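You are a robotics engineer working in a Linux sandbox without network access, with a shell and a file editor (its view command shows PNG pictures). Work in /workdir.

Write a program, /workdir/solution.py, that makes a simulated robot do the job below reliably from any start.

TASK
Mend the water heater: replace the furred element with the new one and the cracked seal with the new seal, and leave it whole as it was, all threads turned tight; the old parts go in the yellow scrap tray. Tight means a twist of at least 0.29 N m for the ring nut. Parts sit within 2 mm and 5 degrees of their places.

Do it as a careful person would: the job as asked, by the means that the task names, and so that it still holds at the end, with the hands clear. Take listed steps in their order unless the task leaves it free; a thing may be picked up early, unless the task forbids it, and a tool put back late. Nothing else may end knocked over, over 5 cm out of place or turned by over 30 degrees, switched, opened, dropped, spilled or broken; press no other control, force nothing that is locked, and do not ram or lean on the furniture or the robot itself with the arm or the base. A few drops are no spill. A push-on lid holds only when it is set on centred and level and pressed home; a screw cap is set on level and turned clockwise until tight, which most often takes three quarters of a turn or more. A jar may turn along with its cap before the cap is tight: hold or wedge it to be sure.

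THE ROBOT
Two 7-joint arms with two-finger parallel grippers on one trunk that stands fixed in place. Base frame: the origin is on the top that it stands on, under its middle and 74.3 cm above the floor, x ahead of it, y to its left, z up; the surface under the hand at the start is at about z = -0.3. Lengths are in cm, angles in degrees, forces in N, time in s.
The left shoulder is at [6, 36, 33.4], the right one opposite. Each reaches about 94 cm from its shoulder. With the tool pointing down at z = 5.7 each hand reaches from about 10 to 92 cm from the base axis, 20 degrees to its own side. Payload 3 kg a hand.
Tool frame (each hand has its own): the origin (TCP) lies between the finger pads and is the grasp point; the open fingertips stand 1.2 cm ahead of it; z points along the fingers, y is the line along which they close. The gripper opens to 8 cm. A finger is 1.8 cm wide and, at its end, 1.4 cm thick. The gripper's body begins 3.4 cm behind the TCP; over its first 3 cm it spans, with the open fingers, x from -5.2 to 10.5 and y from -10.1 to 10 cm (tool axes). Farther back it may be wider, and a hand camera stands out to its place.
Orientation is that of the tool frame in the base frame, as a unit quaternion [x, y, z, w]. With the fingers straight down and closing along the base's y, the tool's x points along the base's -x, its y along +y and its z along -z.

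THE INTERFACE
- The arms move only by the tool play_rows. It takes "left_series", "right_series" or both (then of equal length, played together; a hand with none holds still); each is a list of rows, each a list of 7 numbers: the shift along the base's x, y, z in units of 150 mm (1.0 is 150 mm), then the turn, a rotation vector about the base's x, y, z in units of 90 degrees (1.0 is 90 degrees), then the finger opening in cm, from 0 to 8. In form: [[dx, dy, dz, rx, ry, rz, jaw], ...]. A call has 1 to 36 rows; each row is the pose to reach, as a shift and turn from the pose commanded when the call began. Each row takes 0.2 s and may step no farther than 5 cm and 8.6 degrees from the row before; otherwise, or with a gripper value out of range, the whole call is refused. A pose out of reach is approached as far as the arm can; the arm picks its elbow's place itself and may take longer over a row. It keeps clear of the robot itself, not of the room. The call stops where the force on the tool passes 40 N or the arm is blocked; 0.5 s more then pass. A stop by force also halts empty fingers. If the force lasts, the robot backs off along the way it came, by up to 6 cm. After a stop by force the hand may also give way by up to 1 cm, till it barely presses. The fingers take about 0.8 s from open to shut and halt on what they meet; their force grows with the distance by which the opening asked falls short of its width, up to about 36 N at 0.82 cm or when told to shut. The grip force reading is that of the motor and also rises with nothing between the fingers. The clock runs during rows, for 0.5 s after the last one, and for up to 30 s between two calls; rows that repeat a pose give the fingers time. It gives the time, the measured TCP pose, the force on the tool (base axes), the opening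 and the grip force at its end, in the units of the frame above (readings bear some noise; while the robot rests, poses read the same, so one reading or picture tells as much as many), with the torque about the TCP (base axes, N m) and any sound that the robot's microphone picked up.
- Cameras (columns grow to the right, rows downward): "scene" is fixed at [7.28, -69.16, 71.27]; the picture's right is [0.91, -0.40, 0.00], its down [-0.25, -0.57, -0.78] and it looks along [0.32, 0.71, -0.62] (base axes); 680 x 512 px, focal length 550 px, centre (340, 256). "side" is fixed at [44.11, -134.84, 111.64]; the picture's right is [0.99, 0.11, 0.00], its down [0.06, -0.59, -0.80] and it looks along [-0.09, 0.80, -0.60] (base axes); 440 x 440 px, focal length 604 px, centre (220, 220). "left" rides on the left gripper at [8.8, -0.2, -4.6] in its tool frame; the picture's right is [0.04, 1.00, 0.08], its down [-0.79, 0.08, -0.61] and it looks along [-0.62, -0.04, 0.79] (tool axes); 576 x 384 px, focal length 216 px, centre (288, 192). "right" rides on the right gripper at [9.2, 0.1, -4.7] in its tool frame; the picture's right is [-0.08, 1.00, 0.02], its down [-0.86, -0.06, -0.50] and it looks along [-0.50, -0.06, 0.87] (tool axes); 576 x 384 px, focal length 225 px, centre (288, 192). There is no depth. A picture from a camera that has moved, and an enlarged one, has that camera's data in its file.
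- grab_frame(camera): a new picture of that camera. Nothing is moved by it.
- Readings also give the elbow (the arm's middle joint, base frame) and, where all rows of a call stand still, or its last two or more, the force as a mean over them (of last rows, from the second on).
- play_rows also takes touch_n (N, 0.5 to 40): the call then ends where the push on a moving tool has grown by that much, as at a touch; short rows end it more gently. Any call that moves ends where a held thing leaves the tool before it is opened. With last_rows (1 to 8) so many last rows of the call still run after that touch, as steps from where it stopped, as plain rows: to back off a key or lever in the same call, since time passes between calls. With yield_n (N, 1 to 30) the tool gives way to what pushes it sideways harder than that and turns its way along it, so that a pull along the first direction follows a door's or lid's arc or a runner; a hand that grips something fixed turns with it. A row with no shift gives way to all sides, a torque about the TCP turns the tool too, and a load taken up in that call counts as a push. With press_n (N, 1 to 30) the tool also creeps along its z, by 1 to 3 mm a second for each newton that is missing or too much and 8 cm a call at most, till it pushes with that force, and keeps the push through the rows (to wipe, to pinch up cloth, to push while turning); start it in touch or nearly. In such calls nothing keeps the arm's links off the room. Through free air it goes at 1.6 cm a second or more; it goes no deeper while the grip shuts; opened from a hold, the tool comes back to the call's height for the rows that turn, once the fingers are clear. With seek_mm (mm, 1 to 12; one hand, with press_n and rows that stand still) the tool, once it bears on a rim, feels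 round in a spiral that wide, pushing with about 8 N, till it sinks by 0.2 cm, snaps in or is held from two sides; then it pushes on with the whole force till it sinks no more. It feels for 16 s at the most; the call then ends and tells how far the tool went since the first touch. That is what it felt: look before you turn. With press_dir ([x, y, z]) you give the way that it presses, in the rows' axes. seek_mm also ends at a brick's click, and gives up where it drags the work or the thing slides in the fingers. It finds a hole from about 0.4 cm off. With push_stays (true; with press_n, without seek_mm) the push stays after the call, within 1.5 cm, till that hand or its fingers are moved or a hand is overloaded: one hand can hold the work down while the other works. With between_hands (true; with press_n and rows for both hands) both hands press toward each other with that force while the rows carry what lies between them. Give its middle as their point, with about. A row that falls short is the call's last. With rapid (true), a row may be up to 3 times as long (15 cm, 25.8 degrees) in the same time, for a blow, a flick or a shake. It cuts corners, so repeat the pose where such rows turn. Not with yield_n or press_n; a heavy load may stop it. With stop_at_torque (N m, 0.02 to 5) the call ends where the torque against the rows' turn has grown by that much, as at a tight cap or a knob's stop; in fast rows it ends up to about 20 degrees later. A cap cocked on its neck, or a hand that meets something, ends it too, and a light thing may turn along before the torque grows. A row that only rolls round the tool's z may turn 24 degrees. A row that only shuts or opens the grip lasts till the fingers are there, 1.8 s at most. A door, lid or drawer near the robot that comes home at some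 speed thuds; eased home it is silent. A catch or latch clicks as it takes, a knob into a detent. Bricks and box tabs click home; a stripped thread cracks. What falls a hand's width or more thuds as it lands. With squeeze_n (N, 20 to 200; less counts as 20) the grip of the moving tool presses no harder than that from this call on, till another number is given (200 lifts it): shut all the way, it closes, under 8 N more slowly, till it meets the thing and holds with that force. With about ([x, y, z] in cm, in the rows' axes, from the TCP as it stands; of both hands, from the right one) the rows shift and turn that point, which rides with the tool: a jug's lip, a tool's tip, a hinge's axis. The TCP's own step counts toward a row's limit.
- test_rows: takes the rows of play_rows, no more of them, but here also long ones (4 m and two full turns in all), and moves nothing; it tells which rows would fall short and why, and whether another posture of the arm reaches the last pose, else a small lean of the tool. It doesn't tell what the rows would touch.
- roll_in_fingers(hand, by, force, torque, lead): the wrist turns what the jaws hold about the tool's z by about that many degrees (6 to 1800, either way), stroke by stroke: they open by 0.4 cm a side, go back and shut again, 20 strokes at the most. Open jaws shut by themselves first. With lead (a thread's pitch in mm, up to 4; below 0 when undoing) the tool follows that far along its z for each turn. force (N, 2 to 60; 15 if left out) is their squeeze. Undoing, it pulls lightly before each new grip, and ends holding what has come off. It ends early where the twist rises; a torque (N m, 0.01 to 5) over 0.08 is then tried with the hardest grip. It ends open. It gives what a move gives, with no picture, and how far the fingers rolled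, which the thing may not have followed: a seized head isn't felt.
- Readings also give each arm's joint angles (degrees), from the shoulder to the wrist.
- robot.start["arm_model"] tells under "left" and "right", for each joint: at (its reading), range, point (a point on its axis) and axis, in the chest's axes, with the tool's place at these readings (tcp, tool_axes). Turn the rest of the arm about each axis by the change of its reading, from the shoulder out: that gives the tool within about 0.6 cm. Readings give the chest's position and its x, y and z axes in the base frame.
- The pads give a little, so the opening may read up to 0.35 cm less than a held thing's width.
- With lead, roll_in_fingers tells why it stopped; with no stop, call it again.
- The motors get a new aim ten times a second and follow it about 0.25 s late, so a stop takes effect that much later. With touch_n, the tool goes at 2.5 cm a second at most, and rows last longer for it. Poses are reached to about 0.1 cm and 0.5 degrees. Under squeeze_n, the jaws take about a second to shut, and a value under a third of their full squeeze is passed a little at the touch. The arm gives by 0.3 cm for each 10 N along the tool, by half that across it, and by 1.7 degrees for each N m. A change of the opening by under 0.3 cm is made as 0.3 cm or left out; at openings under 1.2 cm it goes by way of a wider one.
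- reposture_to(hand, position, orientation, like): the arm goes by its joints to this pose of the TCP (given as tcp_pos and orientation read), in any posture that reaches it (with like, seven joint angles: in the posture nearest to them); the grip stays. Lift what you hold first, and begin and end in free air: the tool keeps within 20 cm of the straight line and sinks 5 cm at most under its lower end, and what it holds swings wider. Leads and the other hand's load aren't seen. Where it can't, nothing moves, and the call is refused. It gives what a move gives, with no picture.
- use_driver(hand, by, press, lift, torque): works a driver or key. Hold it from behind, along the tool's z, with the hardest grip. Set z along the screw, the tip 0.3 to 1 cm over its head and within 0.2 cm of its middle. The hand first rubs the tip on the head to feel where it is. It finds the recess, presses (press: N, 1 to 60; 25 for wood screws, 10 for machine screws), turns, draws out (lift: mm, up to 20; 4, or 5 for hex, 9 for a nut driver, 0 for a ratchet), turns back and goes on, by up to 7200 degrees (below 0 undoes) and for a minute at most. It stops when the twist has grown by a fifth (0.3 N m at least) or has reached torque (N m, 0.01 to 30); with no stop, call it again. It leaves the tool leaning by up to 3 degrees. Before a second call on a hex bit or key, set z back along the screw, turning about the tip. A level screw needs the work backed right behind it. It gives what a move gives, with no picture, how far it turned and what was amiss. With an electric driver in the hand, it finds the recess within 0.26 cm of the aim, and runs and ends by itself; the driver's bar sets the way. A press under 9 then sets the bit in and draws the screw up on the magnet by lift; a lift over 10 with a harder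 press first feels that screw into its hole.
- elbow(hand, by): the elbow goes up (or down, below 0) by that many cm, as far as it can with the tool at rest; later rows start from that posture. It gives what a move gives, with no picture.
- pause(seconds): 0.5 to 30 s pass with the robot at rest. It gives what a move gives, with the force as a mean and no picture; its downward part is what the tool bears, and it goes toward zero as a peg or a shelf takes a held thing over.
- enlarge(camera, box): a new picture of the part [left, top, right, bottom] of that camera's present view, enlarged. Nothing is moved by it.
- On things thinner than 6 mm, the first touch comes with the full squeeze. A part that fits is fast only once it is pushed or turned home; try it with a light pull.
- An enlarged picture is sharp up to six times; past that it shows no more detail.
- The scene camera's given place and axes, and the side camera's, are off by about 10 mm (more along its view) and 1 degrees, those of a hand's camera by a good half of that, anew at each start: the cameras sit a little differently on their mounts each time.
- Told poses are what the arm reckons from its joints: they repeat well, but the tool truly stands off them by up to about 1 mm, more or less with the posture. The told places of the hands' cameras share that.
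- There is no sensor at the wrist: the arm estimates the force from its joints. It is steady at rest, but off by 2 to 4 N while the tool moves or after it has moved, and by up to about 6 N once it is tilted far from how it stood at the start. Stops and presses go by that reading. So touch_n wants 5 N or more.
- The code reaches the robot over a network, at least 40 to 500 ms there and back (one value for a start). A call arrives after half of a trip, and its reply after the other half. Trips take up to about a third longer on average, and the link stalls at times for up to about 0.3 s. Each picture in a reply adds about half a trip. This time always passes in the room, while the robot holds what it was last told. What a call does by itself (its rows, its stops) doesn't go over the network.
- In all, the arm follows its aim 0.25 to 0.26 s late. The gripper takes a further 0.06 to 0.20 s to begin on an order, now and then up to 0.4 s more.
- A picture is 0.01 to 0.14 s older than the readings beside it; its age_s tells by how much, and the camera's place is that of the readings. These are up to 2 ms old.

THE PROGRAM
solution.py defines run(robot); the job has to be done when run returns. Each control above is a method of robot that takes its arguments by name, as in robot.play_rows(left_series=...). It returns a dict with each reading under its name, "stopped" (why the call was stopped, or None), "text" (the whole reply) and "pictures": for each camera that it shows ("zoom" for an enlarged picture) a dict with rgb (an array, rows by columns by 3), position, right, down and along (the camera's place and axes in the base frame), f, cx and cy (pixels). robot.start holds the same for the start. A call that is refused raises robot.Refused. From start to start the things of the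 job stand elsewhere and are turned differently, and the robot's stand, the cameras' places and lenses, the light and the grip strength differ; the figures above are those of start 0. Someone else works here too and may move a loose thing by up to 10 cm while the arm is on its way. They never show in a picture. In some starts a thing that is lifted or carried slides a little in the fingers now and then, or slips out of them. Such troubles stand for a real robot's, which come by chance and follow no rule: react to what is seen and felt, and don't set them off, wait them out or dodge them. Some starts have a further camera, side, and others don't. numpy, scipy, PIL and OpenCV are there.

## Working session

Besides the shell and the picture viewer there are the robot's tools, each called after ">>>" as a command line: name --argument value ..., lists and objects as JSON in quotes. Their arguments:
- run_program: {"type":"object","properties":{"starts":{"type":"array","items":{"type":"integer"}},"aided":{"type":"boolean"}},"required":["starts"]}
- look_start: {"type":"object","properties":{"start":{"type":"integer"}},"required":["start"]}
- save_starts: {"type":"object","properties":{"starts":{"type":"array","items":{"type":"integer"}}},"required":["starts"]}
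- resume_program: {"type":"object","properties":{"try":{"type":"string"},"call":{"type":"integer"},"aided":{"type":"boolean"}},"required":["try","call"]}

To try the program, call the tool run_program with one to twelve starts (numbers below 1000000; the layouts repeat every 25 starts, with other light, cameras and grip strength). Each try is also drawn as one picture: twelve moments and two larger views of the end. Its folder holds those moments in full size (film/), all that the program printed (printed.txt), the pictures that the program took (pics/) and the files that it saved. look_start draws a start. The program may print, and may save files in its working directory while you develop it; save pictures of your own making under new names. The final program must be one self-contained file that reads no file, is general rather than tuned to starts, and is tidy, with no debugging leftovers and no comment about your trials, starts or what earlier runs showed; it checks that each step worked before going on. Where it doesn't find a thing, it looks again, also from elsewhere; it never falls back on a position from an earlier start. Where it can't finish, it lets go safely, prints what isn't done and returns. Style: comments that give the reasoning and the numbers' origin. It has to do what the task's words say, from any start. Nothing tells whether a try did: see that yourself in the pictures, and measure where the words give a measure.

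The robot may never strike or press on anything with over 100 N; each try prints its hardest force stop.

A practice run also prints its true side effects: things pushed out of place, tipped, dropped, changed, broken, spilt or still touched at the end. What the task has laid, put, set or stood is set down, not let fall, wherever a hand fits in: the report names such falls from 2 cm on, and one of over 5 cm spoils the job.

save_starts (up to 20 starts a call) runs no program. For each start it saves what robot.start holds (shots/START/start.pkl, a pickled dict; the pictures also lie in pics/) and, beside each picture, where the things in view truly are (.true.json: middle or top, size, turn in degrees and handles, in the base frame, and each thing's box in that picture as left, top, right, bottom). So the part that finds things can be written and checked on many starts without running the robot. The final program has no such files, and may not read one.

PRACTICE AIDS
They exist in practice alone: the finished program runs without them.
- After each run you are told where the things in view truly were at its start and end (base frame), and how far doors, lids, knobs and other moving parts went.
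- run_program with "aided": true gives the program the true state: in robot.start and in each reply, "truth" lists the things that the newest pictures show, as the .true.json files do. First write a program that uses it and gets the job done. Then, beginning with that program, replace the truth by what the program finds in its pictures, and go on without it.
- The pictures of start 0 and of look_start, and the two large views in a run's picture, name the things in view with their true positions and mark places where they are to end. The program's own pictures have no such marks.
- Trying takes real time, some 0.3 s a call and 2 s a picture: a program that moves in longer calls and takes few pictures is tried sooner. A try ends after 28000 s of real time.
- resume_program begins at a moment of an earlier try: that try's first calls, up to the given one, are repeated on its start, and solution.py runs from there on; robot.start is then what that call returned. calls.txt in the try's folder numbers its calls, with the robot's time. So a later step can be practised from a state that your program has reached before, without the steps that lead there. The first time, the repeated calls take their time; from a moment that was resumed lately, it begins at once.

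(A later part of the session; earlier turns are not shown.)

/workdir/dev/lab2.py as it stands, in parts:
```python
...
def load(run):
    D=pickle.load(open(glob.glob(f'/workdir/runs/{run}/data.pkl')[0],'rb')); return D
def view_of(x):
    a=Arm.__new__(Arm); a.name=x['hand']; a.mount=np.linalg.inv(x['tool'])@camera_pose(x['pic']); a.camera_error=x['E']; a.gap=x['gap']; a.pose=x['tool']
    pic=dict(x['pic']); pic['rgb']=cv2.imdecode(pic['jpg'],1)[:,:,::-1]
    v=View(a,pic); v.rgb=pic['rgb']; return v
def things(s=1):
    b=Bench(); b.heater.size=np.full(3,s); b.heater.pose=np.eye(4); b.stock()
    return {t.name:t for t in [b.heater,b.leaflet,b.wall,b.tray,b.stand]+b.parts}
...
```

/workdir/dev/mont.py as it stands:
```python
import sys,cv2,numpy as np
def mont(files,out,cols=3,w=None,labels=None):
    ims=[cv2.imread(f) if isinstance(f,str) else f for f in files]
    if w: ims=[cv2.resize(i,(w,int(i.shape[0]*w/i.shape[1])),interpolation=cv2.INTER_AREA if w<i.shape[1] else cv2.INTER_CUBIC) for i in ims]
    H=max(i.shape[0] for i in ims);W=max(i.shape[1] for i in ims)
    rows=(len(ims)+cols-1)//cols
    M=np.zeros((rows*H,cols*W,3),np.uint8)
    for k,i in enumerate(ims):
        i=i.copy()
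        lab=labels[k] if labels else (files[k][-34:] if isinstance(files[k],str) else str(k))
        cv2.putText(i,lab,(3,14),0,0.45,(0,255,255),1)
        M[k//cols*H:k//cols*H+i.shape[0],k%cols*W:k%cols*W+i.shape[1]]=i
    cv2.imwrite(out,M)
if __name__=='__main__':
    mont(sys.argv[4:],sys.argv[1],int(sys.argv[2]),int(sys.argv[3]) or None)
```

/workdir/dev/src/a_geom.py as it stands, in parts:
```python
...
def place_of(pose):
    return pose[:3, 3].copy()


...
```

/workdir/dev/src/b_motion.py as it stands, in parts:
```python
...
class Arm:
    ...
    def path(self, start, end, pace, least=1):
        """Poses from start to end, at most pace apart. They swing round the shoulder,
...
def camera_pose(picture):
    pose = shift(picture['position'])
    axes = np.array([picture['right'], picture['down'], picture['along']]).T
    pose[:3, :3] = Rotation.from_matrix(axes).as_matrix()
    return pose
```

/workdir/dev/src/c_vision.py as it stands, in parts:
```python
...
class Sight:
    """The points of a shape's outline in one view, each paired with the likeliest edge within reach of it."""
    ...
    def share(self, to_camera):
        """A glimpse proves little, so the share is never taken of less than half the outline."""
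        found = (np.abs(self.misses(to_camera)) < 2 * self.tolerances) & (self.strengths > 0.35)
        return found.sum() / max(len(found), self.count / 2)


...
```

```bash
cd /workdir && cat dev/src/e_bench.py
```

```text
# ----------------------------------------------------------------------------
# What is known about the bench
# ----------------------------------------------------------------------------

# Shares of a thing's outline that lie on edges. In plain sight about nine tenths do;
# laid over other things, about half can be made to.
LIKELY, SEEN, SURE, PLAIN = 0.55, 0.65, 0.8, 0.9

Sighting = namedtuple('Sighting', 'pose size shares')


class Thing:
    """Something that stands flat on the bench: its looks, its bulk and where it was last seen."""

    SPREADS = (1, 1, 0, 0, 0, 5)  # how far a first guess at its pose may be off

    def __init__(self, name, shape, solids, step, yaws=(0,), stretches=()):
        self.name, self.shape, self.solids = name, shape, solids
        self.step, self.yaws = step, yaws                # how finely the bench is searched for it
        self.stretches = np.reshape(stretches, (-1, 3))  # the ways in which its size is unknown
        self.pose, self.size, self.middle, self.found = None, np.ones(3), 0.0, False

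    @property
    def frame(self):
        return self.pose @ grown(self.size)

    def rests(self):
        """The ways it may lie on a level surface, in groups, the likeliest first."""
        return [[turn(yaw * Z) for yaw in self.yaws]]

    def measure(self, pose, views, reach):
        """Refines a guess at its pose that is right within reach."""
        def guess(numbers):
            return nudged(pose, numbers, self.middle), self.size * (1 + numbers[6:] @ self.stretches)

        def to_cameras(numbers):
            better, size = guess(numbers)
            return np.linalg.inv([view.pose for view in views]) @ better @ grown(size)

        spreads = self.SPREADS + (0.05,) * len(self.stretches)
        numbers, shares = fit(self.shape, views, to_cameras, spreads, np.geomspace(reach, 0.1, 8))
        return Sighting(*guess(numbers), shares)

    def accept(self, sighting):
        self.pose, self.size, self.found = sighting.pose, sighting.size, True
        CHECK(self, sighting)  # DEV

    def doubt(self, pose, solids):
        """What is taken off the share of a sighting in a pose."""
        return 0.0

    def shows_in(self, view):
        """Whether a view shows it where it was last seen."""
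        to_camera = np.linalg.inv(view.pose) @ self.frame
        return Sight(view, self.shape, to_camera, 0.2).share(to_camera) > SEEN


class Part(Thing):
    """A round part of the heater. Each kind states:

    LATHES   its shape
    SEAT     the height of its foot in the heater
    SLEEVE   how far it slides into or over the heater on the way there
    WIDTH    what the fingers read when they hold it; GIRTH, what they may have to pass when they leave it
    RESTS    the leans at which it may come to lie; STAGES, those at which it may be set down
    grips()  rows of a cost, the TCP's height over its foot, and its distance from the axis
    """

    SPREADS = (0.5, 0.5, 0.5, 4, 4, 0)

    def __init__(self, name, size):
        drums = [(lathe.corners[:, 0].max(), lathe.corners[:, 1].min(), lathe.corners[:, 1].max())
                 for lathe in self.LATHES]
        super().__init__(name, Shape(self.LATHES), [Solid.drum(*drum) for drum in drums], step=0.4)
        self.scale, self.size = size, np.full(3, size)
        self.hull = size * np.concatenate([spokes(12) * drum[0] + z * Z for drum in drums for z in drum[1:]] + [[0 * Z]])
        self.middle = self.hull[:, 2].max() / 2
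        # The open fingers leave three times the measuring error on each side.
        self.opening, self.release = self.WIDTH * size + 1.3, self.GIRTH * size + 1.3
        self.missed_at = []  # the places where a close look has not shown it
        self.twin = None     # the other part of the same shape
        self.unsure = False  # whether too little is known of its pose in the fingers to fit it from this grip

    def resting(self, tip):
        """Its pose when it leans by tip and touches a level surface, with its middle over the origin."""
        pose = turn(tip * Y) @ shift(-self.middle * Z)
        return shift(-carry(pose, self.hull)[:, 2].min() * Z) @ pose

    def rests(self):
        return [[turn(yaw * Z) @ self.resting(tip) for yaw in range(0, 360, 12 if tip % 180 else 360)]
                for tip in self.RESTS]

    def doubt(self, pose, solids):
        """A sighting that reaches deep into something else has probably borrowed that thing's edges."""
        depth = -min((solid.distance(carry(pose, self.hull)).min() for solid in solids), default=0)
        if self.twin and self.twin.found and length(carry(pose - self.twin.pose, self.middle * Z)) < 1.5:
            return 1.0
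        return 0.15 * max(0, depth - 0.5) + 0.1 * sum(length(place - place_of(pose)) < 2 for place in self.missed_at)

    def locate(self, views, guesses):
        """Measures it close to the first guess, or else to another. Returns whether the last view shows it."""
        def best_of(poses, reach, *known):
            return max([*known, *(self.measure(pose, views, reach) for pose in poses)], key=lambda each: each.shares[-1])

        best = best_of(guesses[:1], 0.3)
        if best.shares[-1] < SURE:
            frames = [shift(height * Z) @ pose @ grown(self.size) for pose in guesses for height in (-1, -0.5, 0, 0.5)]
            frames = sweep(self.shape, frames, views[-1:], 1.5, 0.2)[:3]
            best = best_of([guesses[0]] + [frame @ grown(1 / self.size) for frame in frames], 0.6, best)
        for _ in range(2):  # rims run side by side, 0.3 cm apart, and a fit may have settled on the wrong one
            if best.shares[-1] < PLAIN:
                best = best_of([shift(0.3 * spoke) @ best.pose for spoke in spokes(6)], 0.3, best)
        if best.shares[-1] > SEEN:
            self.accept(best)
        else: DBG('  not located', self.name, best.shares, place_of(best.pose))  # DEV
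        return best.shares[-1] > SEEN

    def grasps(self):
        """Rows of cost, a label shared by grasps that differ only by a turn about its axis, and tool pose."""
        level = heading(self.pose[2]) if 20 < lean(self.pose) < 160 else 0  # this yaw closes the fingers level
        rows = []
        for (cost, height, aside), tilt in itertools.product(self.grips(), range(-180, 180, 10)):
            grip = pointing_down(height * Z, level, tilt) @ shift(aside * Y)
            for yaw in range(0, 360, 15):
                tool = self.pose @ turn(yaw * Z) @ grip
                slant = 180 - lean(tool)
                if slant < 58 and abs(tool[2, 1]) < (0.35 if level == 0 else 0.1):
                    rows.append((cost + slant / 4, (height, aside, tilt), tool))
        return rows

    def fills(self, gap):
        """Whether the fingers' gap fits it: the pads give by up to 0.35 cm, and its width varies round it."""
        return abs(gap - self.WIDTH * self.scale) < min(0.5, self.WIDTH / 2)


class Nut(Part):
    LATHES, SEAT, SLEEVE, WIDTH, GIRTH = [NUT_BODY], NUT_SEAT, 6.0, 5.75, 5.75
    # It falls onto its foot from a lean of 20 degrees, and onto its side from 100.
    RESTS, STAGES = (0, 180, 90, 20, 160), (0, 10, 20, 90, 100)

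    def grips(self):
        # On the heater the element's pins stand SLEEVE over the nut's foot, and the gripper's
        # body, 3.4 cm behind the TCP, has to stay 0.45 cm above them.
        return [(0, self.SLEEVE * self.scale - 2.95, 0), (1, 1.7, 0), (2, 0.5, 0)]


class Element(Part):
    LATHES, SEAT, SLEEVE, WIDTH, GIRTH = [COIL, FLANGE, HEAD], ELEMENT_SEAT, 7.9, 2.95, 4.6
    # Lying, it rests on its flange and its tip, 85 degrees from upright, unless one end is propped up.
    RESTS, STAGES = (0, 85, 70, 100), (0, 85)

    def grips(self):
        # By the head, with the fingertips 0.7 cm above the flange. The coil serves to fetch it
        # out of a corner, best near its middle, where it will not swing head down.
        return [(0, 10.3 * self.scale, 0), (2, 6.3 * self.scale, 0), (15, 4.0 * self.scale, 0)]

    def find_pins(self, views):
        """Turns its pose about its axis till the y axis runs through the two pins."""
        pins = Shape(PINS, spacing=0.1)
        frames = [self.frame @ turn(yaw * Z) for yaw in range(-90, 90, 6)]
        frame = max(frames, key=lambda each: match(pins, each, views, np.zeros((1, 3)), 0.06)[0])
        from_base = np.linalg.inv([view.pose for view in views])
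        numbers, shares = fit(pins, views, lambda trial: from_base @ nudged(frame, trial),
                              (0.03, 0.03, 0.03, 0, 0, 5), (0.12, 0.08, 0.05, 0.05))
        self.pose = frame @ turn(numbers[3:]) @ grown(1 / self.size)
        CHECK(self, Sighting(self.pose, self.size, shares), 'pins')  # DEV


class Seal(Part):
    LATHES, SEAT, SLEEVE, WIDTH, GIRTH = [SEAL_BODY], SEAL_SEAT, 0.3, 0.43, 0.43
    RESTS, STAGES = (0, 25, 45), (0,)

    def grips(self):
        # By its wall, so that it stays round, with the fingertips 0.3 or 0.5 cm above its foot:
        # the heater's spigot stands 0.3 cm high inside it.
        return [(cost, FINGERTIP + over, side * 2.17 * self.scale) for cost, over in ((0, 0.3), (2, 0.5)) for side in (1, -1)]


class Bench:
    """The things on the bench, and the room that they leave."""

    def __init__(self):
        self.heater = Thing('heater', WHOLE_HEATER, HEATER_SOLIDS, 1.0, range(-60, 61, 10))  # open side to the robot
        self.leaflet = Thing('leaflet', LEAFLET, LEAFLET_SOLIDS, 1.0, range(-40, 41, 5), [(1, 1, 1)])
        self.wall = Thing('wall', WALL_FOOT, [Solid([-X], [0])], 1.0, range(-20, 21, 2))
        self.tray = Thing('scrap tray', TRAY, TRAY_SOLIDS, 1.0, range(0, 180, 8), [X, Y])
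        self.stand = Thing('element stand', STAND, STAND_SOLIDS, 0.5, stretches=[(1, 1, 1)])
        self.level = 0.0  # the robot stands on the bench, so this is right within a centimetre
        self.parts, self.stack = [], []  # all five parts; those in the heater, in the order they go in

    def stock(self):
        """Adds the parts. They are made for this heater, so they share its size."""
        size = self.heater.size[0]
        self.nut = Nut('ring nut', size)
        self.old_seal, self.new_seal = Seal('cracked seal', size), Seal('new seal', size)
        self.old_element, self.new_element = Element('furred element', size), Element('new element', size)
        for old, new in ((self.old_seal, self.new_seal), (self.old_element, self.new_element)):
            old.twin, new.twin = new, old
        self.stack = [self.old_seal, self.old_element, self.nut]
        self.parts = [self.new_element, self.new_seal] + self.stack[::-1]  # the order in which they are looked for
        for part in self.stack:
            part.pose, part.found = self.seat(part), True

    def seat(self, part):
        return self.heater.pose @ shift(part.SEAT * part.scale * Z)

    def loose_things(self):
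        return [self.leaflet, self.tray, self.stand] + [part for part in self.parts if part not in self.stack]

    def heater_shape(self):
        if not self.parts or self.nut in self.stack:
            return WHOLE_HEATER
        return heater_shape(NECK, *[lathe.raised(part.SEAT) for part in self.stack for lathe in part.LATHES])

    def solids_but(self, *without):
        """All that stands on the bench, the robot's camera mast and the feet of its arms included."""
        things = [self.heater, self.leaflet, self.wall, self.tray, self.stand] + self.parts
        return ROBOT_SOLIDS + [solid.at(thing.frame) for thing in things if thing.found and thing not in without
                               for solid in thing.solids]

    def close_up(self, arm, part, pose):
        """An enlarged picture of a part in a pose, screened by what stands near the line of sight."""
        sight = np.linspace(place_of(arm.pose @ arm.mount), carry(pose, part.middle * Z), 20)
        screens = [solid for solid in self.solids_but(part) if solid.distance(sight).min() < part.middle + 3]
        return look(arm, part.shape, pose @ grown(part.size), screens)

    def haunts(self, thing):
        """Where to look for a thing, the likeliest places first: poses, and how far round them."""
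        rests = thing.rests()
        floor = self.level + 0.3 * isinstance(thing, Part)  # a part may lie in the tray or on the heater's plate
        if thing is self.wall:  # it is beyond the hands' starting places
            yield [shift((80, y, floor)) @ rest for y in (-25, 25) for rest in rests[0]], 20
            return
        if isinstance(thing, Part) and not any(type(part) is type(thing) for part in self.stack):
            yield [shift(height * Z) @ self.seat(thing) for height in np.arange(0.3, thing.SLEEVE + 0.5, 0.5)], 1.5
        if thing.pose is not None:
            for group in rests:
                yield [shift((*thing.pose[:2, 3], floor)) @ rest for rest in group], 15
        for group in rests[:3]:  # all that the arms reach, in squares of 24 cm
            yield [shift((x, y, floor)) @ rest for x in (14, 38, 62) for y in range(-48, 49, 24) for rest in group], 12

    def settle(self, part):
        """From afar, lean and height are unsure: a small lean is taken for none, and no part sinks into the bench."""
        if lean(part.pose) < 8:
            part.pose = shift(place_of(part.pose))
        part.pose = shift(max(0, self.level - carry(part.pose, part.hull)[:, 2].min()) * Z) @ part.pose

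    def free_places(self, part, tips, shoulders):
        """Rows of cost and pose for a part on the bare bench: roomy, near the heater, in easy reach."""
        ticks = np.arange(-27, 28, 3)
        spots = place_of(self.heater.pose) + [(x, y, 0) for x in ticks for y in ticks]
        room = np.min([solid.distance(spots + 0.3 * Z) for solid in self.solids_but(part)], axis=0)
        # The gripper needs 10 cm, and the part may be pushed about by as much again.
        costs = 0.1 * np.maximum(0, 20 - room) ** 2 + 0.1 * length(spots - place_of(self.heater.pose))
        for shoulder in shoulders:  # an arm is at ease from 36 to 76 cm out
            costs += np.maximum(0, abs(length((spots - shoulder)[:, :2]) - 56) - 20)
        best = [index for index in np.argsort(costs) if room[index] > max(part.middle, 3) + 1][:12:2]
        return [(costs[index] + abs(tip - tips[0]), shift(spots[index]) @ turn(yaw * Z) @ part.resting(tip))
                for index, tip, yaw in itertools.product(best, tips, range(0, 360, 30))]

    def bare_track(self, part, start, end, shoulder):
        """The corners of a way across the bench that keeps off all that a falling part could lodge in or upset."""
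        grid = [(x, y) for x in range(12, 67, 3) for y in range(-42, 43, 3)]
        spots = np.c_[[start[:2], end[:2], *grid], np.full(len(grid) + 2, self.level)]
        solids = self.solids_but(part)
        # From 6 cm up, tall things count for more than flat ones. The tallest bar the way to the hand itself.
        risk = 1 + 10 * sum(np.exp(-np.maximum(0, solid.distance(spots + 6 * Z)) / 3) for solid in solids)
        risk += 5 * np.maximum(0, 14 - np.min([solid.distance(spots + 31 * Z) for solid in solids], axis=0))
        risk += 0.2 * np.maximum(0, 35 - length((spots - shoulder)[:, :2])) ** 2  # where the arm would fold up
        risk += 0.5 * np.maximum(0, np.abs(spots[:, 1]) - 28)                     # toward the bench's ends
        risk += 300 * (HEATER_NOOK.at(self.heater.frame).distance(spots + Z) < 0)
        steps = length(spots[:, None] - spots) + 1e-3
        following = dijkstra(steps * (steps < 7) * (risk[:, None] + risk), indices=1, return_predecessors=True)[1]
        track = [0]
        while following[track[-1]] >= 0:
            track.append(following[track[-1]])
        return spots[track + [1], :2]

    def in_tray(self, part):
        middle = carry(np.linalg.inv(self.tray.frame) @ part.pose, part.middle * Z)
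        return part.found and (np.abs(middle[:2]) < TRAY_HALF - 2).all()

    def tray_places(self, part, tip):
        """Rows of cost and pose for a part wholly on the tray's floor, which ends 1.5 cm inside its rim."""
        half = TRAY_HALF * self.tray.size[:2] - 1.5
        shares = np.linspace(-1, 1, 5)
        places = []
        for x, y, yaw in itertools.product(shares, shares, range(0, 360, 20)):
            pose = shift((*(half - 2.7) * (x, y), TRAY_FLOOR)) @ turn(yaw * Z) @ part.resting(tip)
            if (np.abs(carry(pose, part.hull)[:, :2]) < half).all():
                places.append((np.hypot(x, y), self.tray.pose @ pose))
        return places
```

View /tmp/m.png

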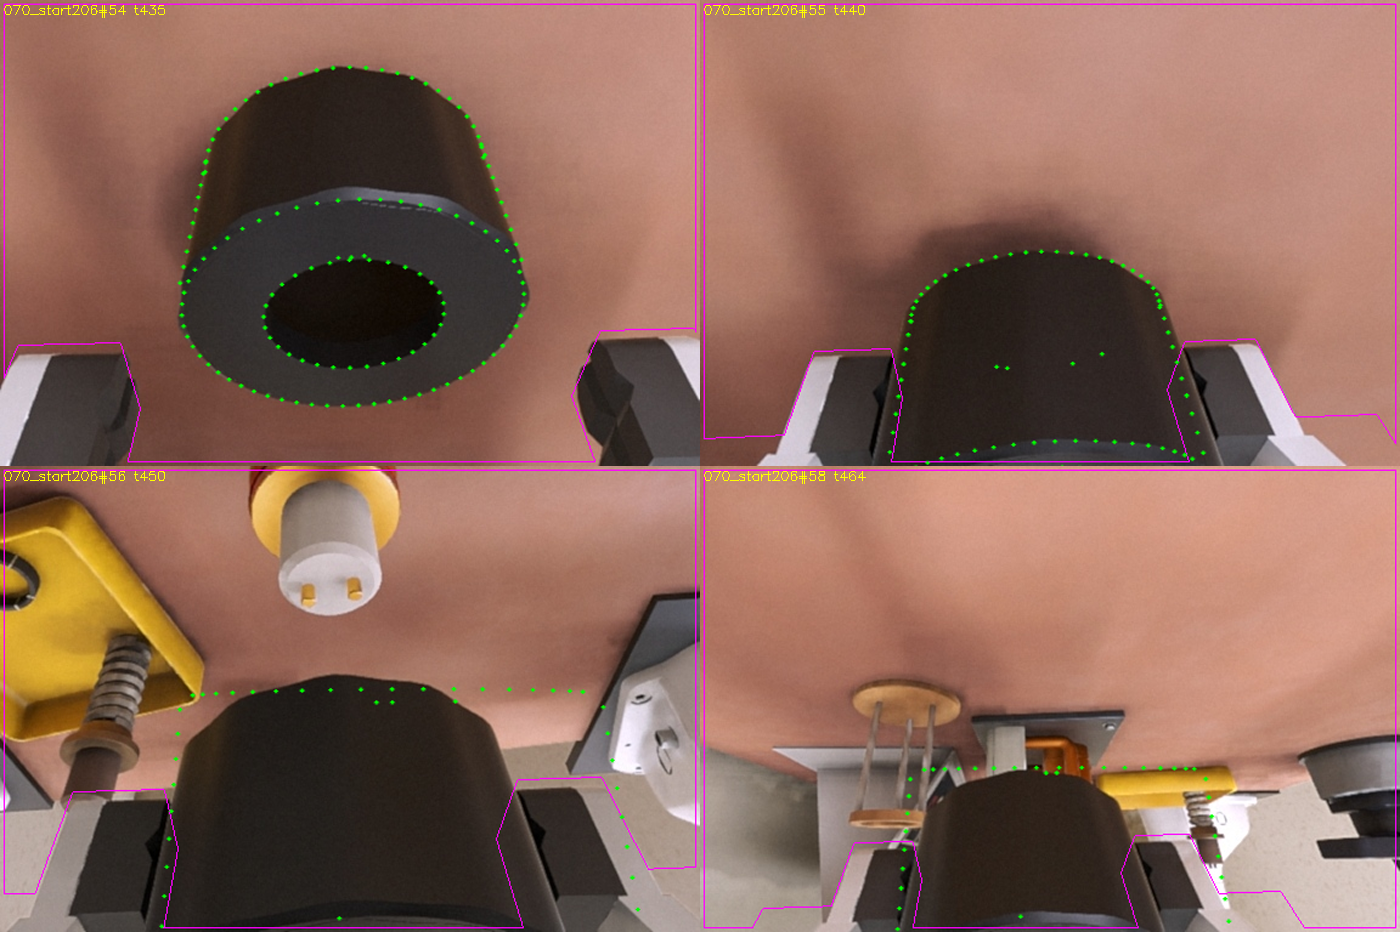

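```bash
cd /workdir && cat dev/src/f_pilot.py
```

```text
# ----------------------------------------------------------------------------
# Getting about. One arm works at a time, with the other raised out of its way.
# That is the right arm wherever it can reach, since the wall cramps the left.
# ----------------------------------------------------------------------------

SKY = 38.0         # a hand at this height clears the leaflet, the tallest thing on the bench
HUB = (35.0, 0.0)  # midway between the arms, the mast and the leaflet, a hand has room to turn round
FOREARM = 5.4      # its radius
CARRY = 1.5        # cm a row: a third of the speed at which an element that lands on its foot would topple
# Margins to keep: a part and what it rests on are measured to a millimetre, the rest to about half a centimetre.
NARROW, AMPLE = 0.1, 0.6

# A way to grip a part or to set it down: the poses that the tool and the part then have.
Choice = namedtuple('Choice', 'cost arm tool place label')


class Pilot:
    """Chooses where a hand can work without touching anything, and takes it there."""

    def __init__(self, robot, bench):
        self.bench = bench
        self.arms = [Arm(robot, 'right'), Arm(robot, 'left')]
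        self.load, self.in_hand = None, None  # the part that the hand holds, and its pose in the tool frame
        self.tried = []                       # the tool poses from which the present step has been attempted

    def use(self, arm):
        """Makes an arm the working one. The other points ahead, above the working wrist's highest reach."""
        for other in self.arms:
            if other is not arm and not other.parked:
                other.rise(max(0, SKY - other.pose[2, 3]), pace=4)
                other.straighten()
                other.move(self.ready_pose(other), pace=4)
                other.straighten()
                other.move(pointing_down(other.shoulder + (40, 0, 50), tilt=-70), pace=4)
                other.parked = True
        if arm.parked:
            arm.parked = False
            arm.move(self.ready_pose(arm), pace=4)
        self.arm = arm

    @staticmethod
    def ready_pose(arm):
        """Straight ahead of the shoulder, so that the elbow stays in line as it folds back to park."""
        return pointing_down((arm.shoulder[0] + 44, 0.9 * arm.shoulder[1], SKY))

    def obstacles(self, arm, without=None):
        """The bench, all on it, and the shoulders: the working one swings about, the idle one lies across."""
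        shoulders = [(Solid.drum(13, -12, 12) if other is arm else Solid.box((-7, -12.5, -12), (7, 12.5, 27)))
                     .at(shift(other.shoulder)) for other in self.arms]
        return [Solid([Z], [self.bench.level]), SIDE_WALL] + self.bench.solids_but(self.load, without) + shoulders

    def crowding(self, part, choice, margin, forearm, solids):
        """What it costs to work so near to things; infinite where the hand would come within a margin of one."""
        arm, tool = choice.arm, choice.tool
        middle = carry(choice.place, part.middle * Z)
        hand, fingers = carry(tool, arm.body_points), carry(tool, arm.finger_points(part.opening))
        groups = [np.r_[hand, hand[::2] + HOVER * Z], fingers, fingers + 0.7 * Z, forearm,
                  np.linspace(place_of(tool @ arm.mount) + CLOSE * Z, middle + Z, 30),
                  np.r_[np.linspace(middle - 15 * Z, middle + 15 * Z, 120),
                        np.linspace(place_of(choice.place), 2 * middle - place_of(choice.place), 40)]]
        distances = np.array([solid.distance(np.concatenate(groups)) for solid in solids])
        starts = np.cumsum([0] + [len(group) for group in groups[:-1]])
        body, tips, flanks, links, sight, core = np.minimum.reduceat(distances, starts, axis=1).T
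        apart = core > 0  # neither the part itself nor what it rests on
        links = links[:-len(self.arms)]  # the robot itself keeps the forearm off the shoulders
        if min(body.min(), tips.min()) < NARROW or body[apart].min() < margin or links.min() < FOREARM + margin:
            return np.inf
        return (3 * max(0, 3 - body[apart].min()) ** 2 + 20 * max(0, 0.9 - flanks[apart].min()) ** 2
                + 15 * (sight[apart].min() < 0))

    def staleness(self, tool):
        """What has gone wrong from one pose is better tried with the hand turned, and better still elsewhere."""
        near = [pose for pose in self.tried if length(place_of(pose - tool)) < 6]
        return sum(3 + 3 * (length(turn_between(pose, tool)) < 25) for pose in near)

    def rank(self, part, choices, margin=AMPLE):
        """Yields the choices that are in reach and clear, the best first."""
        queue = []
        for arm in self.arms:
            own = [choice for choice in choices if choice.arm is arm]
            if not own:
                continue
            solids = self.obstacles(arm, part if isinstance(part, Seal) else None)  # a finger goes inside a seal
            for choice, joints, forearm, spare in zip(own, *arm.postures([choice.tool for choice in own])):
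                roll = abs(joints[6] - arm.joint_ranges[6].mean())
                if spare > 2:  # of the wrist's 165 degrees each way, the controller's choice of elbow may take 30
                    strain = 0.5 * max(0, 20 - spare) + roll / 100 + max(0, roll - 130) + 15 * (arm.name == 'left')
                    cost = choice.cost + strain + self.staleness(choice.tool)
                    queue.append((cost, len(queue), choice, (forearm, solids)))
        heapq.heapify(queue)
        while queue:  # clearances take time, so they are worked out only for choices that come to the top
            cost, order, choice, unchecked = heapq.heappop(queue)
            if unchecked:
                heapq.heappush(queue, (cost + self.crowding(part, choice, margin, *unchecked), order, choice, None))
            elif cost < np.inf:
                yield choice._replace(cost=cost)

    def placings(self, part, arm, in_hand, places):
        """Yields the ways for an arm that holds a part so to set it on one of the places, the best first."""
        grip = np.linalg.inv(in_hand)
        # Where it is to lean or lie, it is turned about its axis till the fingers close level.
        spins = [turn((side - heading(grip[:, 1])) * Z) for side in (-90, 90)]
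        places = [(cost, place @ spin) for cost, place in places for spin in (spins if lean(place) > 5 else [np.eye(4)])]
        choices = [Choice(cost, arm, place @ grip, place, None) for cost, place in places]
        return self.rank(part, [choice for choice in choices if lean(choice.tool) > 105])

    def pickings(self, part, places, margin):
        """Yields the ways to grip a part from which the same hand can set it on one of the places."""
        choices = [Choice(cost, arm, tool, part.pose, label) for cost, label, tool in part.grasps() for arm in self.arms]
        leads_there = {}
        for choice in self.rank(part, choices, margin):
            key = choice.arm, choice.label
            if key not in leads_there:
                in_hand = np.linalg.inv(choice.tool) @ part.pose
                leads_there[key] = any(self.placings(part, choice.arm, in_hand, places))
            if leads_there[key]:
                yield choice

    def bulk(self):
        """Points all over the hand and its load, in the tool frame, and how low the load would hang if it swung."""
        held = carry(self.in_hand, self.load.hull) if self.load else np.zeros((1, 3))
        return np.r_[self.arm.body_points, self.arm.finger_points(self.arm.jaw), held], length(held[:, ::2]).max()

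    def room(self, poses):
        """For each tool pose, how near the hand, its load or the forearm comes to anything."""
        points = self.bulk()[0]
        hands, forearms = np.array([carry(pose, points) for pose in poses]), self.arm.postures(poses)[1]
        things = [solid for solid in self.bench.solids_but(self.load) if solid not in ROBOT_SOLIDS]
        return np.min([solid.distance(hands).min(axis=1) for solid in self.obstacles(self.arm)]
                      + [solid.distance(forearms).min(axis=1) - FOREARM for solid in things], axis=0)

    def through(self, stops, pace):
        """The poses of a way through some stops, the first included."""
        return stops[:1] + [pose for leg in zip(stops, stops[1:]) for pose in self.arm.path(*leg, pace)]

    def detours(self, start, end, turning_place=None):
        """Yields the stops of ways from one pose to another. A hand that leans far
        sweeps less room if it stands up to turn round, so that is tried too."""
        ends = [start, end]
        upright = [pointing_down(place_of(pose), self.arm.yaw_and_swing(pose)[0]) for pose in ends]
        for first, last in [ends, upright] if min(map(lean, ends)) < 155 else [ends]:
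            between = [shift(turning_place - place_of(pose)) @ pose for pose in (first, last) if turning_place]
            yield [start, first, *between, last, end]

    def low_crossings(self, goal):
        """Yields the poses of ways that carry the load low over the bare bench, where it does least harm
        if it slips. The hand turns all along the way, or else only in its second or its first half."""
        arm, bench = self.arm, self.bench
        points, hang = self.bulk()
        solids = [Solid([Z], [bench.level])] + bench.solids_but(self.load)
        track = bench.bare_track(self.load, place_of(arm.pose), place_of(goal), arm.shoulder)
        marks = np.r_[0, np.cumsum(length(np.diff(track, axis=0)))]
        directness = (length(track[-1] - track[0]) + 1) / (marks[-1] + 1)
        for (before, after), stops in itertools.product(((0, 0), (1, 0), (0, 1)), self.detours(arm.pose, goal)):
            turning = self.through(stops, CARRY * directness * (1 + before + after))
            poses = np.array([arm.pose] * len(turning) * before + turning + [goal] * len(turning) * after)
            for axis in (0, 1):
                poses[:, axis, 3] = np.interp(np.linspace(0, marks[-1], len(poses)), marks, track[:, axis])
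            hands = np.array([np.r_[carry(pose, points), [place_of(pose) - hang * Z]] for pose in poses])
            heights = poses[:, 2, 3] + np.max([solid.rise_over(hands, 2.5).max(axis=1) for solid in solids], axis=0)
            rows_apart = np.abs(np.arange(len(poses))[:, None] - np.arange(len(poses)))
            poses[:, 2, 3] = (heights - 2.5 * np.maximum(0, rows_apart - 1)).max(axis=1)  # it climbs a row early
            if heights.max() < SKY:
                yield list(poses)

    def high_crossings(self, goal):
        """Yields the poses of level ways from over the tool's place to over a goal, the lowest first."""
        arm, bench = self.arm, self.bench
        points, hang = self.bulk()
        hang = max(hang, *(pose[2, 3] - carry(pose, points)[:, 2].min() for pose in (arm.pose, goal)))
        # From the height of a standing element, which someone may have moved into the way, to over the leaflet.
        for by_hub, height in itertools.product((False, True), bench.level + hang + np.arange(14.5, 36, 3.5)):
            first, last = (shift(max(0, height - pose[2, 3]) * Z) @ pose for pose in (arm.pose, goal))
            for stops in self.detours(first, last, by_hub and (*HUB, max(first[2, 3], last[2, 3]))):
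                yield self.through(stops, 2.5 if self.load else 4)

    def routes(self, goal):
        """Yields clear ways to a pose: straight up, across, and straight down. The cramped ones come last."""
        arm, cramped = self.arm, []
        if length((goal - arm.pose)[:2, 3]) < 2 and length(turn_between(arm.pose, goal)) < 10:
            yield arm.path(arm.pose, goal, 2.5)
        here, there = self.room([arm.pose, goal]) - 0.2  # no way can be roomier than its ends
        keep_low = self.load and all(thing.found for thing in self.bench.loose_things())
        for across in itertools.chain(self.low_crossings(goal) if keep_low else (), self.high_crossings(goal)):
            route = arm.path(arm.pose, across[0], 2.5) + across[1:] + arm.path(across[-1], goal, 2.5)
            room = self.room(across[::2])
            lack = (np.maximum(0, np.clip(there, 0, 1.5) - room) ** 3).sum()
            if not lack:
                if self.load: DBG('   route', len(cramped), len(route), [np.round(place_of(p)).astype(int).tolist() for p in route[::len(route) // 7 + 1]])  # DEV
                yield route
            elif room.min() > min(0, here):
                cramped.append((lack, route))
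        for cost, route in sorted(cramped, key=lambda entry: entry[0]): DBG('   cramped', round(cost, 1), [np.round(place_of(p)).astype(int).tolist() for p in route[::len(route) // 7 + 1]]); break  # DEV
        if not cramped: DBG('   no route', np.round(place_of(goal)), round(here, 1), round(there, 1))  # DEV
        yield from (route for _, route in sorted(cramped, key=lambda entry: entry[0]))

    def travel(self, tool, height=0.0):
        """Goes to a height over a tool pose. Returns False if the robot says that it cannot get there and down."""
        above = shift(height * Z) @ tool
        for route in itertools.islice(self.routes(above), 3):
            if self.arm.can_follow(route + self.arm.path(above, tool, 3)):
                self.arm.follow(route)
                return True
        return False


# ----------------------------------------------------------------------------
# Finding things
# ----------------------------------------------------------------------------

# Places of the right hand's camera, and yaws of its tool, from which it overlooks all that the arms
# reach. Between them the first four see every side of the heater and of the leaflet.
# The rest serve for looking again from elsewhere.
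STATIONS = [((26, -16, 55), 0), ((26, 12, 55), 0), ((41, 14, 58), 180), ((54, -10, 52), 180),
            ((44, -30, 46), 120), ((40, 0, 46), 90), ((38, 18, 46), 30), ((22, 0, 42), 0)]


class Scout:
    """Finds things with the working hand's camera, and keeps what is known of the bench up to date."""

    def __init__(self, pilot, bench):
        self.pilot, self.bench = pilot, bench

    def tour(self):
        """Yields a whole picture from each station in reach. The camera looks 15 degrees off the vertical."""
        if not self.pilot.load:
            self.pilot.use(self.pilot.arms[0])
        arm = self.pilot.arm
        for place, yaw in STATIONS:
            tool = pointing_down((0, 0, 0), yaw, lean(arm.mount) - 15)
            if self.pilot.travel(shift(place - place_of(tool @ arm.mount)) @ tool):
                arm.straighten()
                yield look(arm)

    def explore(self):
        """The first look round. The heater comes first, since it serves to calibrate the camera."""
        bench, views = self.bench, []
        self.pilot.arm.rise(max(0, SKY - self.pilot.arm.pose[2, 3]))  # nothing is known yet, so keep above it all
        for view in self.tour():
            views.append(view)
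            if len(views) >= 4 and self.find_heater(views[-4:]):
                break
        else:
            raise GiveUp('the heater is nowhere to be seen')
        for thing in (bench.leaflet, bench.wall):
            self.find(thing, views)
        self.calibrate()
        self.survey(bench.loose_things(), views[1:4])

    def find_heater(self, views):
        heater = self.bench.heater
        self.pilot.arm.camera_error, heater.size, heater.pose, heater.found = np.eye(4), np.ones(3), None, False
        poses, reach = next(self.bench.haunts(heater))
        return self.measure_heater(sweep(heater.shape, poses, views, reach, heater.step)[:10], views)

    def measure_heater(self, poses, views):
        """Takes the best fit from some guesses, if the views bear it out. Returns whether they do.
        A camera that sits far aside sets its views at odds; then the fit begins again from seats all round."""
        bench, heater, arm = self.bench, self.bench.heater, self.pilot.arm
        fits, known_error = [self.fit_heater(pose, views) for pose in poses], arm.camera_error
        for offset in [*0.8 * spokes(6), *1.6 * spokes(10), None]:
            sighting, camera_error = max(fits, key=lambda each: each[0].shares.mean())
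            if offset is None or (sighting.shares.min() > SEEN and sighting.shares.mean() > SURE):
                break
            arm.camera_error = shift(offset)
            frame = sweep(bench.heater_shape(), [sighting.pose @ grown(heater.size)], views, 2, 0.5)[0]
            fits.append(self.fit_heater(frame @ grown(1 / heater.size), views))
        DBG('  heater', np.round([each[0].shares.mean() for each in fits], 2))  # DEV
        if sighting.shares.mean() <= SEEN:
            arm.camera_error = known_error
            return False
        heater.accept(sighting)
        arm.camera_error, bench.level = camera_error, heater.pose[2, 3]
        return True

    def fit_heater(self, pose, views):
        """Fits the heater's pose and size, and how the camera truly sits: about 0.5 cm and 0.5 degrees off."""
        def guess(numbers):
            camera_error = self.pilot.arm.camera_error @ shift(numbers[7:10]) @ turn(numbers[10:])
            return nudged(pose, numbers), self.bench.heater.size * (1 + numbers[6]), camera_error

        def to_cameras(numbers):
            better, size, camera_error = guess(numbers)
            return np.linalg.inv([view.told @ camera_error for view in views]) @ better @ grown(size)

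        spreads = (1, 1, 0.6, 0, 0, 5, 0.04, 0.4, 0.4, 0.7, 0.5, 0.5, 0.5)
        numbers, shares = fit(self.bench.heater_shape(), views, to_cameras, spreads, np.geomspace(1.4, 0.1, 12))
        better, size, camera_error = guess(numbers)
        return Sighting(better, size, shares), camera_error

    def calibrate(self):
        """Looks at the heater from all round. It is bolted down, so the views agree on it only once
        the camera's seat is known. They come nearer as its place grows surer."""
        bench, arm, views = self.bench, self.pilot.arm, []
        for yaw, tilt, height in ((70, 10, 20), (-10, 25, 12), (120, 0, 7), (40, 0, 12), (-60, 0, 6),
                                  (-130, -10, 9), (-100, 20, 20)):
            neck = carry(bench.heater.frame, SEAL_SEAT * Z)
            self.pilot.travel(pointing_down(neck + height * Z, arm.middle_yaw(neck) + np.sign(arm.easy_yaw) * yaw, tilt))
            views.append(look(arm, bench.heater_shape(), bench.heater.frame))
            agree = len(views) > 1 and self.measure_heater([bench.heater.pose], views)
        arm.straighten()
        if not agree:
            raise Setback('the views of the heater do not agree')
        arm.calibrated = True
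        if not bench.parts:
            bench.stock()
            bench.old_element.find_pins(views)

    def survey(self, things, views=()):
        """Goes round the stations till each thing has been seen where it was or, once there are
        four views to search, found anew."""
        views, missing = list(views), list(things)
        for view in self.tour():
            views.append(view)
            missing = [thing for thing in missing if not (thing.found and thing.shows_in(view))]
            DBG('  survey', len(views), [thing.name for thing in missing])  # DEV
            if len(views) >= 4:
                missing.sort(key=lambda thing: not thing.found)  # a dropped part must not claim its twin's place
                for thing in missing:
                    thing.found = False
                missing = [thing for thing in missing if not self.find(thing, views[-4:])]
            if not missing:
                return

    def find(self, thing, views):
        """Searches the views for a thing, away from all that is already found."""
        suspects = []
        for poses, reach in self.bench.haunts(thing):
            fresh = self.search(thing, views, poses, reach)
            DBG('  find', thing.name, reach, [(round(c, 2), np.round(place_of(s.pose)).tolist()) for c, s in sorted(fresh, key=lambda e: -e[0])[:3]])  # DEV
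            suspects += fresh
            # The heater is so rich in edges that no match on it ends the search.
            if reach > 2 and any(score > (SEEN + SURE) / 2 for score, _ in fresh):
                break
        for score, sighting in sorted(suspects, key=lambda suspect: -suspect[0])[:3]:
            if isinstance(thing, Part) and score > LIKELY:
                self.confirm(thing, sighting, views)
            elif score > SEEN:
                thing.accept(sighting)
            if thing.found:
                break
        return thing.found

    def search(self, thing, views, poses, reach):
        """Rows of score and sighting for the best matches within reach of the poses."""
        taken = self.bench.solids_but(thing) if reach > 2 else []
        frames = sweep(thing.shape, [pose @ grown(thing.size) for pose in poses], views, reach, thing.step, taken)
        sightings = [thing.measure(frame @ grown(1 / thing.size), views, 2.5 * thing.step) for frame in frames[:8]]
        return [(mostly(sighting.shares) - thing.doubt(sighting.pose, taken), sighting) for sighting in sightings
                if taken or sighting.pose[2, 3] > poses[0][2, 3] - 1]  # the bare neck looks like a seal sunk into it

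    def confirm(self, part, sighting, views):
        """A part is small, so it takes an enlarged picture to be sure of it: from here, or else from
        where it showed best."""
        arm = self.pilot.arm
        for tool in (None, views[sighting.shares.argmax()].told @ np.linalg.inv(arm.mount)):
            if tool is None or (length(place_of(tool - arm.pose)) > 1 and self.pilot.travel(tool)):
                if part.locate(views + [self.bench.close_up(arm, part, sighting.pose)], [sighting.pose]):
                    self.bench.settle(part)
                    return
        part.missed_at.append(place_of(sighting.pose))
```

```bash
cd /workdir && cat dev/src/dev_head.py dev/off.py; cat > /tmp/t1.py <<'E'
import sys; sys.path.insert(0,'/workdir/dev')
from lab2 import *
D=load('070_start206'); T=things(0.991); nut=T['ring nut']
for i in (17,55,56,58):
    x=D[i]; v=view_of(x); print(i, x['tag'], v.focal, v.centre, v.free.shape, len(x['fits']))
    for n,f in x['fits']:
        tc=np.linalg.inv(v.pose)@f
        s=Sight(v,nut.shape,tc,0.1); print(n, s.count, len(s.own), s.share(tc), place_of(np.linalg.inv(x['tool'])@f))
        print(np.round(s.strengths,1))
print(np.linalg.inv(D[55]['tool'])@camera_pose(D[55]['pic']))
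E
python3 /tmp/t1.py
```

```text
import pickle, sys, time, traceback
DATA = []; TRUTH = {}; STATE = {'t': 0, 'all': False, 'n': 0}
def DBG(*a): print('[%.0f %.0f]' % (STATE['t'], time.process_time()), *a)
def LOG(arm, rows, options, reply):
    odd = [l for l in reply['text'].split('\n') if 'reach' in l or 'sound' in l or 'heard' in l or 'leant' in l]
    if options or odd or reply['stopped'] or STATE['all']:
        DBG('     ', arm.name[0], reply[arm.name + '_tcp_pos'], 'F', reply[arm.name + '_force'], 'T', arm.twist, 'gap', arm.gap, reply[arm.name + '_finger_force'], np.round(arm.joints).astype(int), list(options.values()), (reply['stopped'] or '').split('): ')[-1][:22], odd or '', np.round(np.array(rows[-1][:3]) * 15, 2) if STATE['all'] else '')
def SNAP(view, picture):
    if 'on' not in STATE: return
    small = {k: v for k, v in picture.items() if k != 'rgb'}; small['jpg'] = cv2.imencode('.jpg', np.asarray(picture['rgb'])[:, :, ::-1], [cv2.IMWRITE_JPEG_QUALITY, 97])[1]
    DATA.append(dict(tag='t%.0f' % STATE['t'], hand=view.arm.name, pic=small, tool=view.arm.pose.copy(), gap=view.arm.gap, T=dict(TRUTH), E=view.arm.camera_error.copy(), fits=[]))
def CHECK(thing, sighting, note=''):
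    if 'on' not in STATE: return
    if DATA: DATA[-1]['fits'].append((thing.name, sighting.pose @ grown(sighting.size)))
    t = TRUTH.get({'heater': 'home', 'scrap tray': 'yellow scrap tray'}.get(thing.name, thing.name)); err = ''
    if t:
        c = carry(sighting.pose, np.array([9.8 * sighting.size[0], 0, 0]) if thing.name == 'leaflet' else (11.8 * sighting.size[0] if thing.name == 'heater' else thing.middle) * Z)
        err = 'ERR %s tilt %s dyaw %.1f' % (np.round(c - t.get('centre', t.get('top')), 2), t.get('tilt'), wrap(heading(sighting.pose[:3, 0]) - t['yaw'] - 90, 180))
    DBG('  saw#%d' % (len(DATA) - 1), thing.name, note, np.round(place_of(sighting.pose), 2), 'lean %.1f yaw %.1f' % (lean(sighting.pose), heading(sighting.pose[:3, 0])), 's %.3f' % sighting.size[0], np.round(sighting.shares, 2), err)
class Spy:
    def __init__(s, robot):
        s.robot, s.start, s.Refused = robot, robot.start, robot.Refused; s.note(robot.start)
        if not all(n in s.start.get('pictures', {}) for n in ('left', 'right')):
            s.start = dict(s.start); s.start['pictures'] = {n: robot.grab_frame(camera=n)['pictures'][n] for n in ('left', 'right')}
    def note(s, r):
        STATE['t'] = r.get('time', STATE['t'])
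        if 'left_elbow' in r and STATE['n']: STATE['ey'] = max(STATE.get('ey', (0, 0)), (r['left_elbow'][1], STATE['t']))
        for l in r.get('text', '').split('\n'):
            if 'hardest press' in l: STATE['press'] = l[-6:]
        for t in r.get('truth') or []:
            if 'centre' in t or 'top' in t and 'tray' in t['name']: TRUTH[t['name']] = t
            if t['name'] == 'ring nut' and 'centre' in t: TRUTH.setdefault('home', t)
        return r
    def __getattr__(s, name):
        def call(**kw): STATE['n'] += 1; return s.note(getattr(s.robot, name)(**kw))
        return call
def ALL(job): b = job.bench; return [b.heater, b.leaflet, b.wall, b.tray, b.stand] + b.parts
def CHECKPOINT(job, name):
    if 'on' not in STATE or not job.bench.parts: return
    pickle.dump(dict(step=name, things={t.name: (t.pose, t.size, t.found) for t in ALL(job)}, stack=[t.name for t in job.bench.stack], level=job.bench.level, pin=job.pin_yaw, scale=job.bench.nut.scale, arm=job.arm.name, load=job.pilot.load and job.pilot.load.name, in_hand=job.pilot.in_hand, truth=dict(TRUTH),
        arms={a.name: dict(camera_error=a.camera_error, calibrated=a.calibrated, parked=a.parked, jaw=a.jaw) for a in job.pilot.arms}), open('ck_%d.pkl' % STATE['n'], 'wb'))
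def RESTORE(job, blob, n):
    c = pickle.loads(blob); b = job.bench; STATE['step'] = c['step']; STATE['n'] = n; TRUTH.update(c['truth'])
    b.heater.pose, b.heater.size = np.eye(4), np.full(3, c['scale']); b.stock(); by = {t.name: t for t in ALL(job)}
    for k, v in c['things'].items(): by[k].pose, by[k].size, by[k].found = v
    b.stack = [by[k] for k in c['stack']]; b.level = c['level']; job.pin_yaw = c['pin']; job.pilot.load = by.get(c['load']); job.pilot.in_hand = c['in_hand']
    for a in job.pilot.arms:
        a.__dict__.update(c['arms'][a.name])
        if a.name == c['arm']: job.pilot.arm = a
"""offline job from a checkpoint: job=make('runs/X/ck_N.pkl')"""
import sys,pickle; sys.path.insert(0,'/workdir'); sys.dont_write_bytecode=True
from solution import *
import solution
np.set_printoptions(suppress=True, linewidth=250, legacy='1.25')
class Fake:
    start=pickle.load(open('/workdir/shots/0/start.pkl','rb')); Refused=KeyError
def make(ck):
    job=Job(Fake()); RESTORE(job,open(ck,'rb').read(),0); return job
17 t180 415.1 [271.8  65.7] (384, 576) 1
ring nut 139 83 0.9879518072289156 [-0.03  0.02  2.98]
[0.  1.  1.  1.  1.  1.  1.  1.  1.  1.  1.  1.  1.  1.  0.9 1.  1.  1.  1.  1.  1.  1.  1.  1.  1.  1.  1.  1.  1.  1.  1.  1.  1.  0.9 0.9 1.  1.  1.  1.  1.  1.  1.  0.9 0.8 0.9 0.9 0.9 0.9 0.9
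 0.9 0.9 0.9 0.9 0.9 0.9 1.  1.  1.  0.9 0.9 0.9 0.9 1.  1.  1.  1.  1.  1.  1.  1.  1.  1.  1.  1.  1.  1.  1.  1.  1.  1.  1.  1.  1. ]
55 t440 370.4 [265.3  99.9] (384, 576) 1
ring nut 128 57 0.8125 [-0.43  0.05  2.57]
[0.  0.  0.1 0.1 1.  1.  0.9 0.9 0.9 0.9 0.9 0.9 0.9 0.9 0.9 0.9 1.  1.  0.9 1.  0.9 0.9 0.9 0.9 1.  1.  1.  1.  1.  1.  1.  1.  1.  1.  1.  1.  0.9 0.9 0.9 0.9 0.9 0.9 0.9 0.9 0.9 0.9 0.9 0.9 0.8
 0.7 0.8 0.5 0.6 0.6 0.2 0.5 0.8]
56 t450 443.8 [267.1  43.7] (384, 576) 1
ring nut 63 32 0.84375 [2.76 0.53 1.41]
[0.1 0.  1.  0.6 0.8 0.8 0.6 1.  1.  1.  1.  1.  1.  1.  1.  1.  0.3 0.3 1.  0.6 0.6 1.  1.  1.  0.7 0.4 0.7 0.2 1.  1.  1.  0.9]
58 t464 280.0 [257.4 169.2] (384, 576) 1
ring nut 60 30 0.9666666666666667 [3.51 0.44 1.15]
[1.  1.  1.  1.  1.  1.  1.  0.9 0.9 1.  1.  1.  0.9 1.  1.  0.9 0.5 1.  1.  0.4 0.9 1.  1.  1.  1.  1.  1.  0.8 1.  0.9]
[[ 0.01 -0.84 -0.54  9.25]
 [ 1.   -0.01  0.03 -0.57]
 [-0.04 -0.54  0.84 -4.34]
 [ 0.    0.    0.    1.  ]]
```

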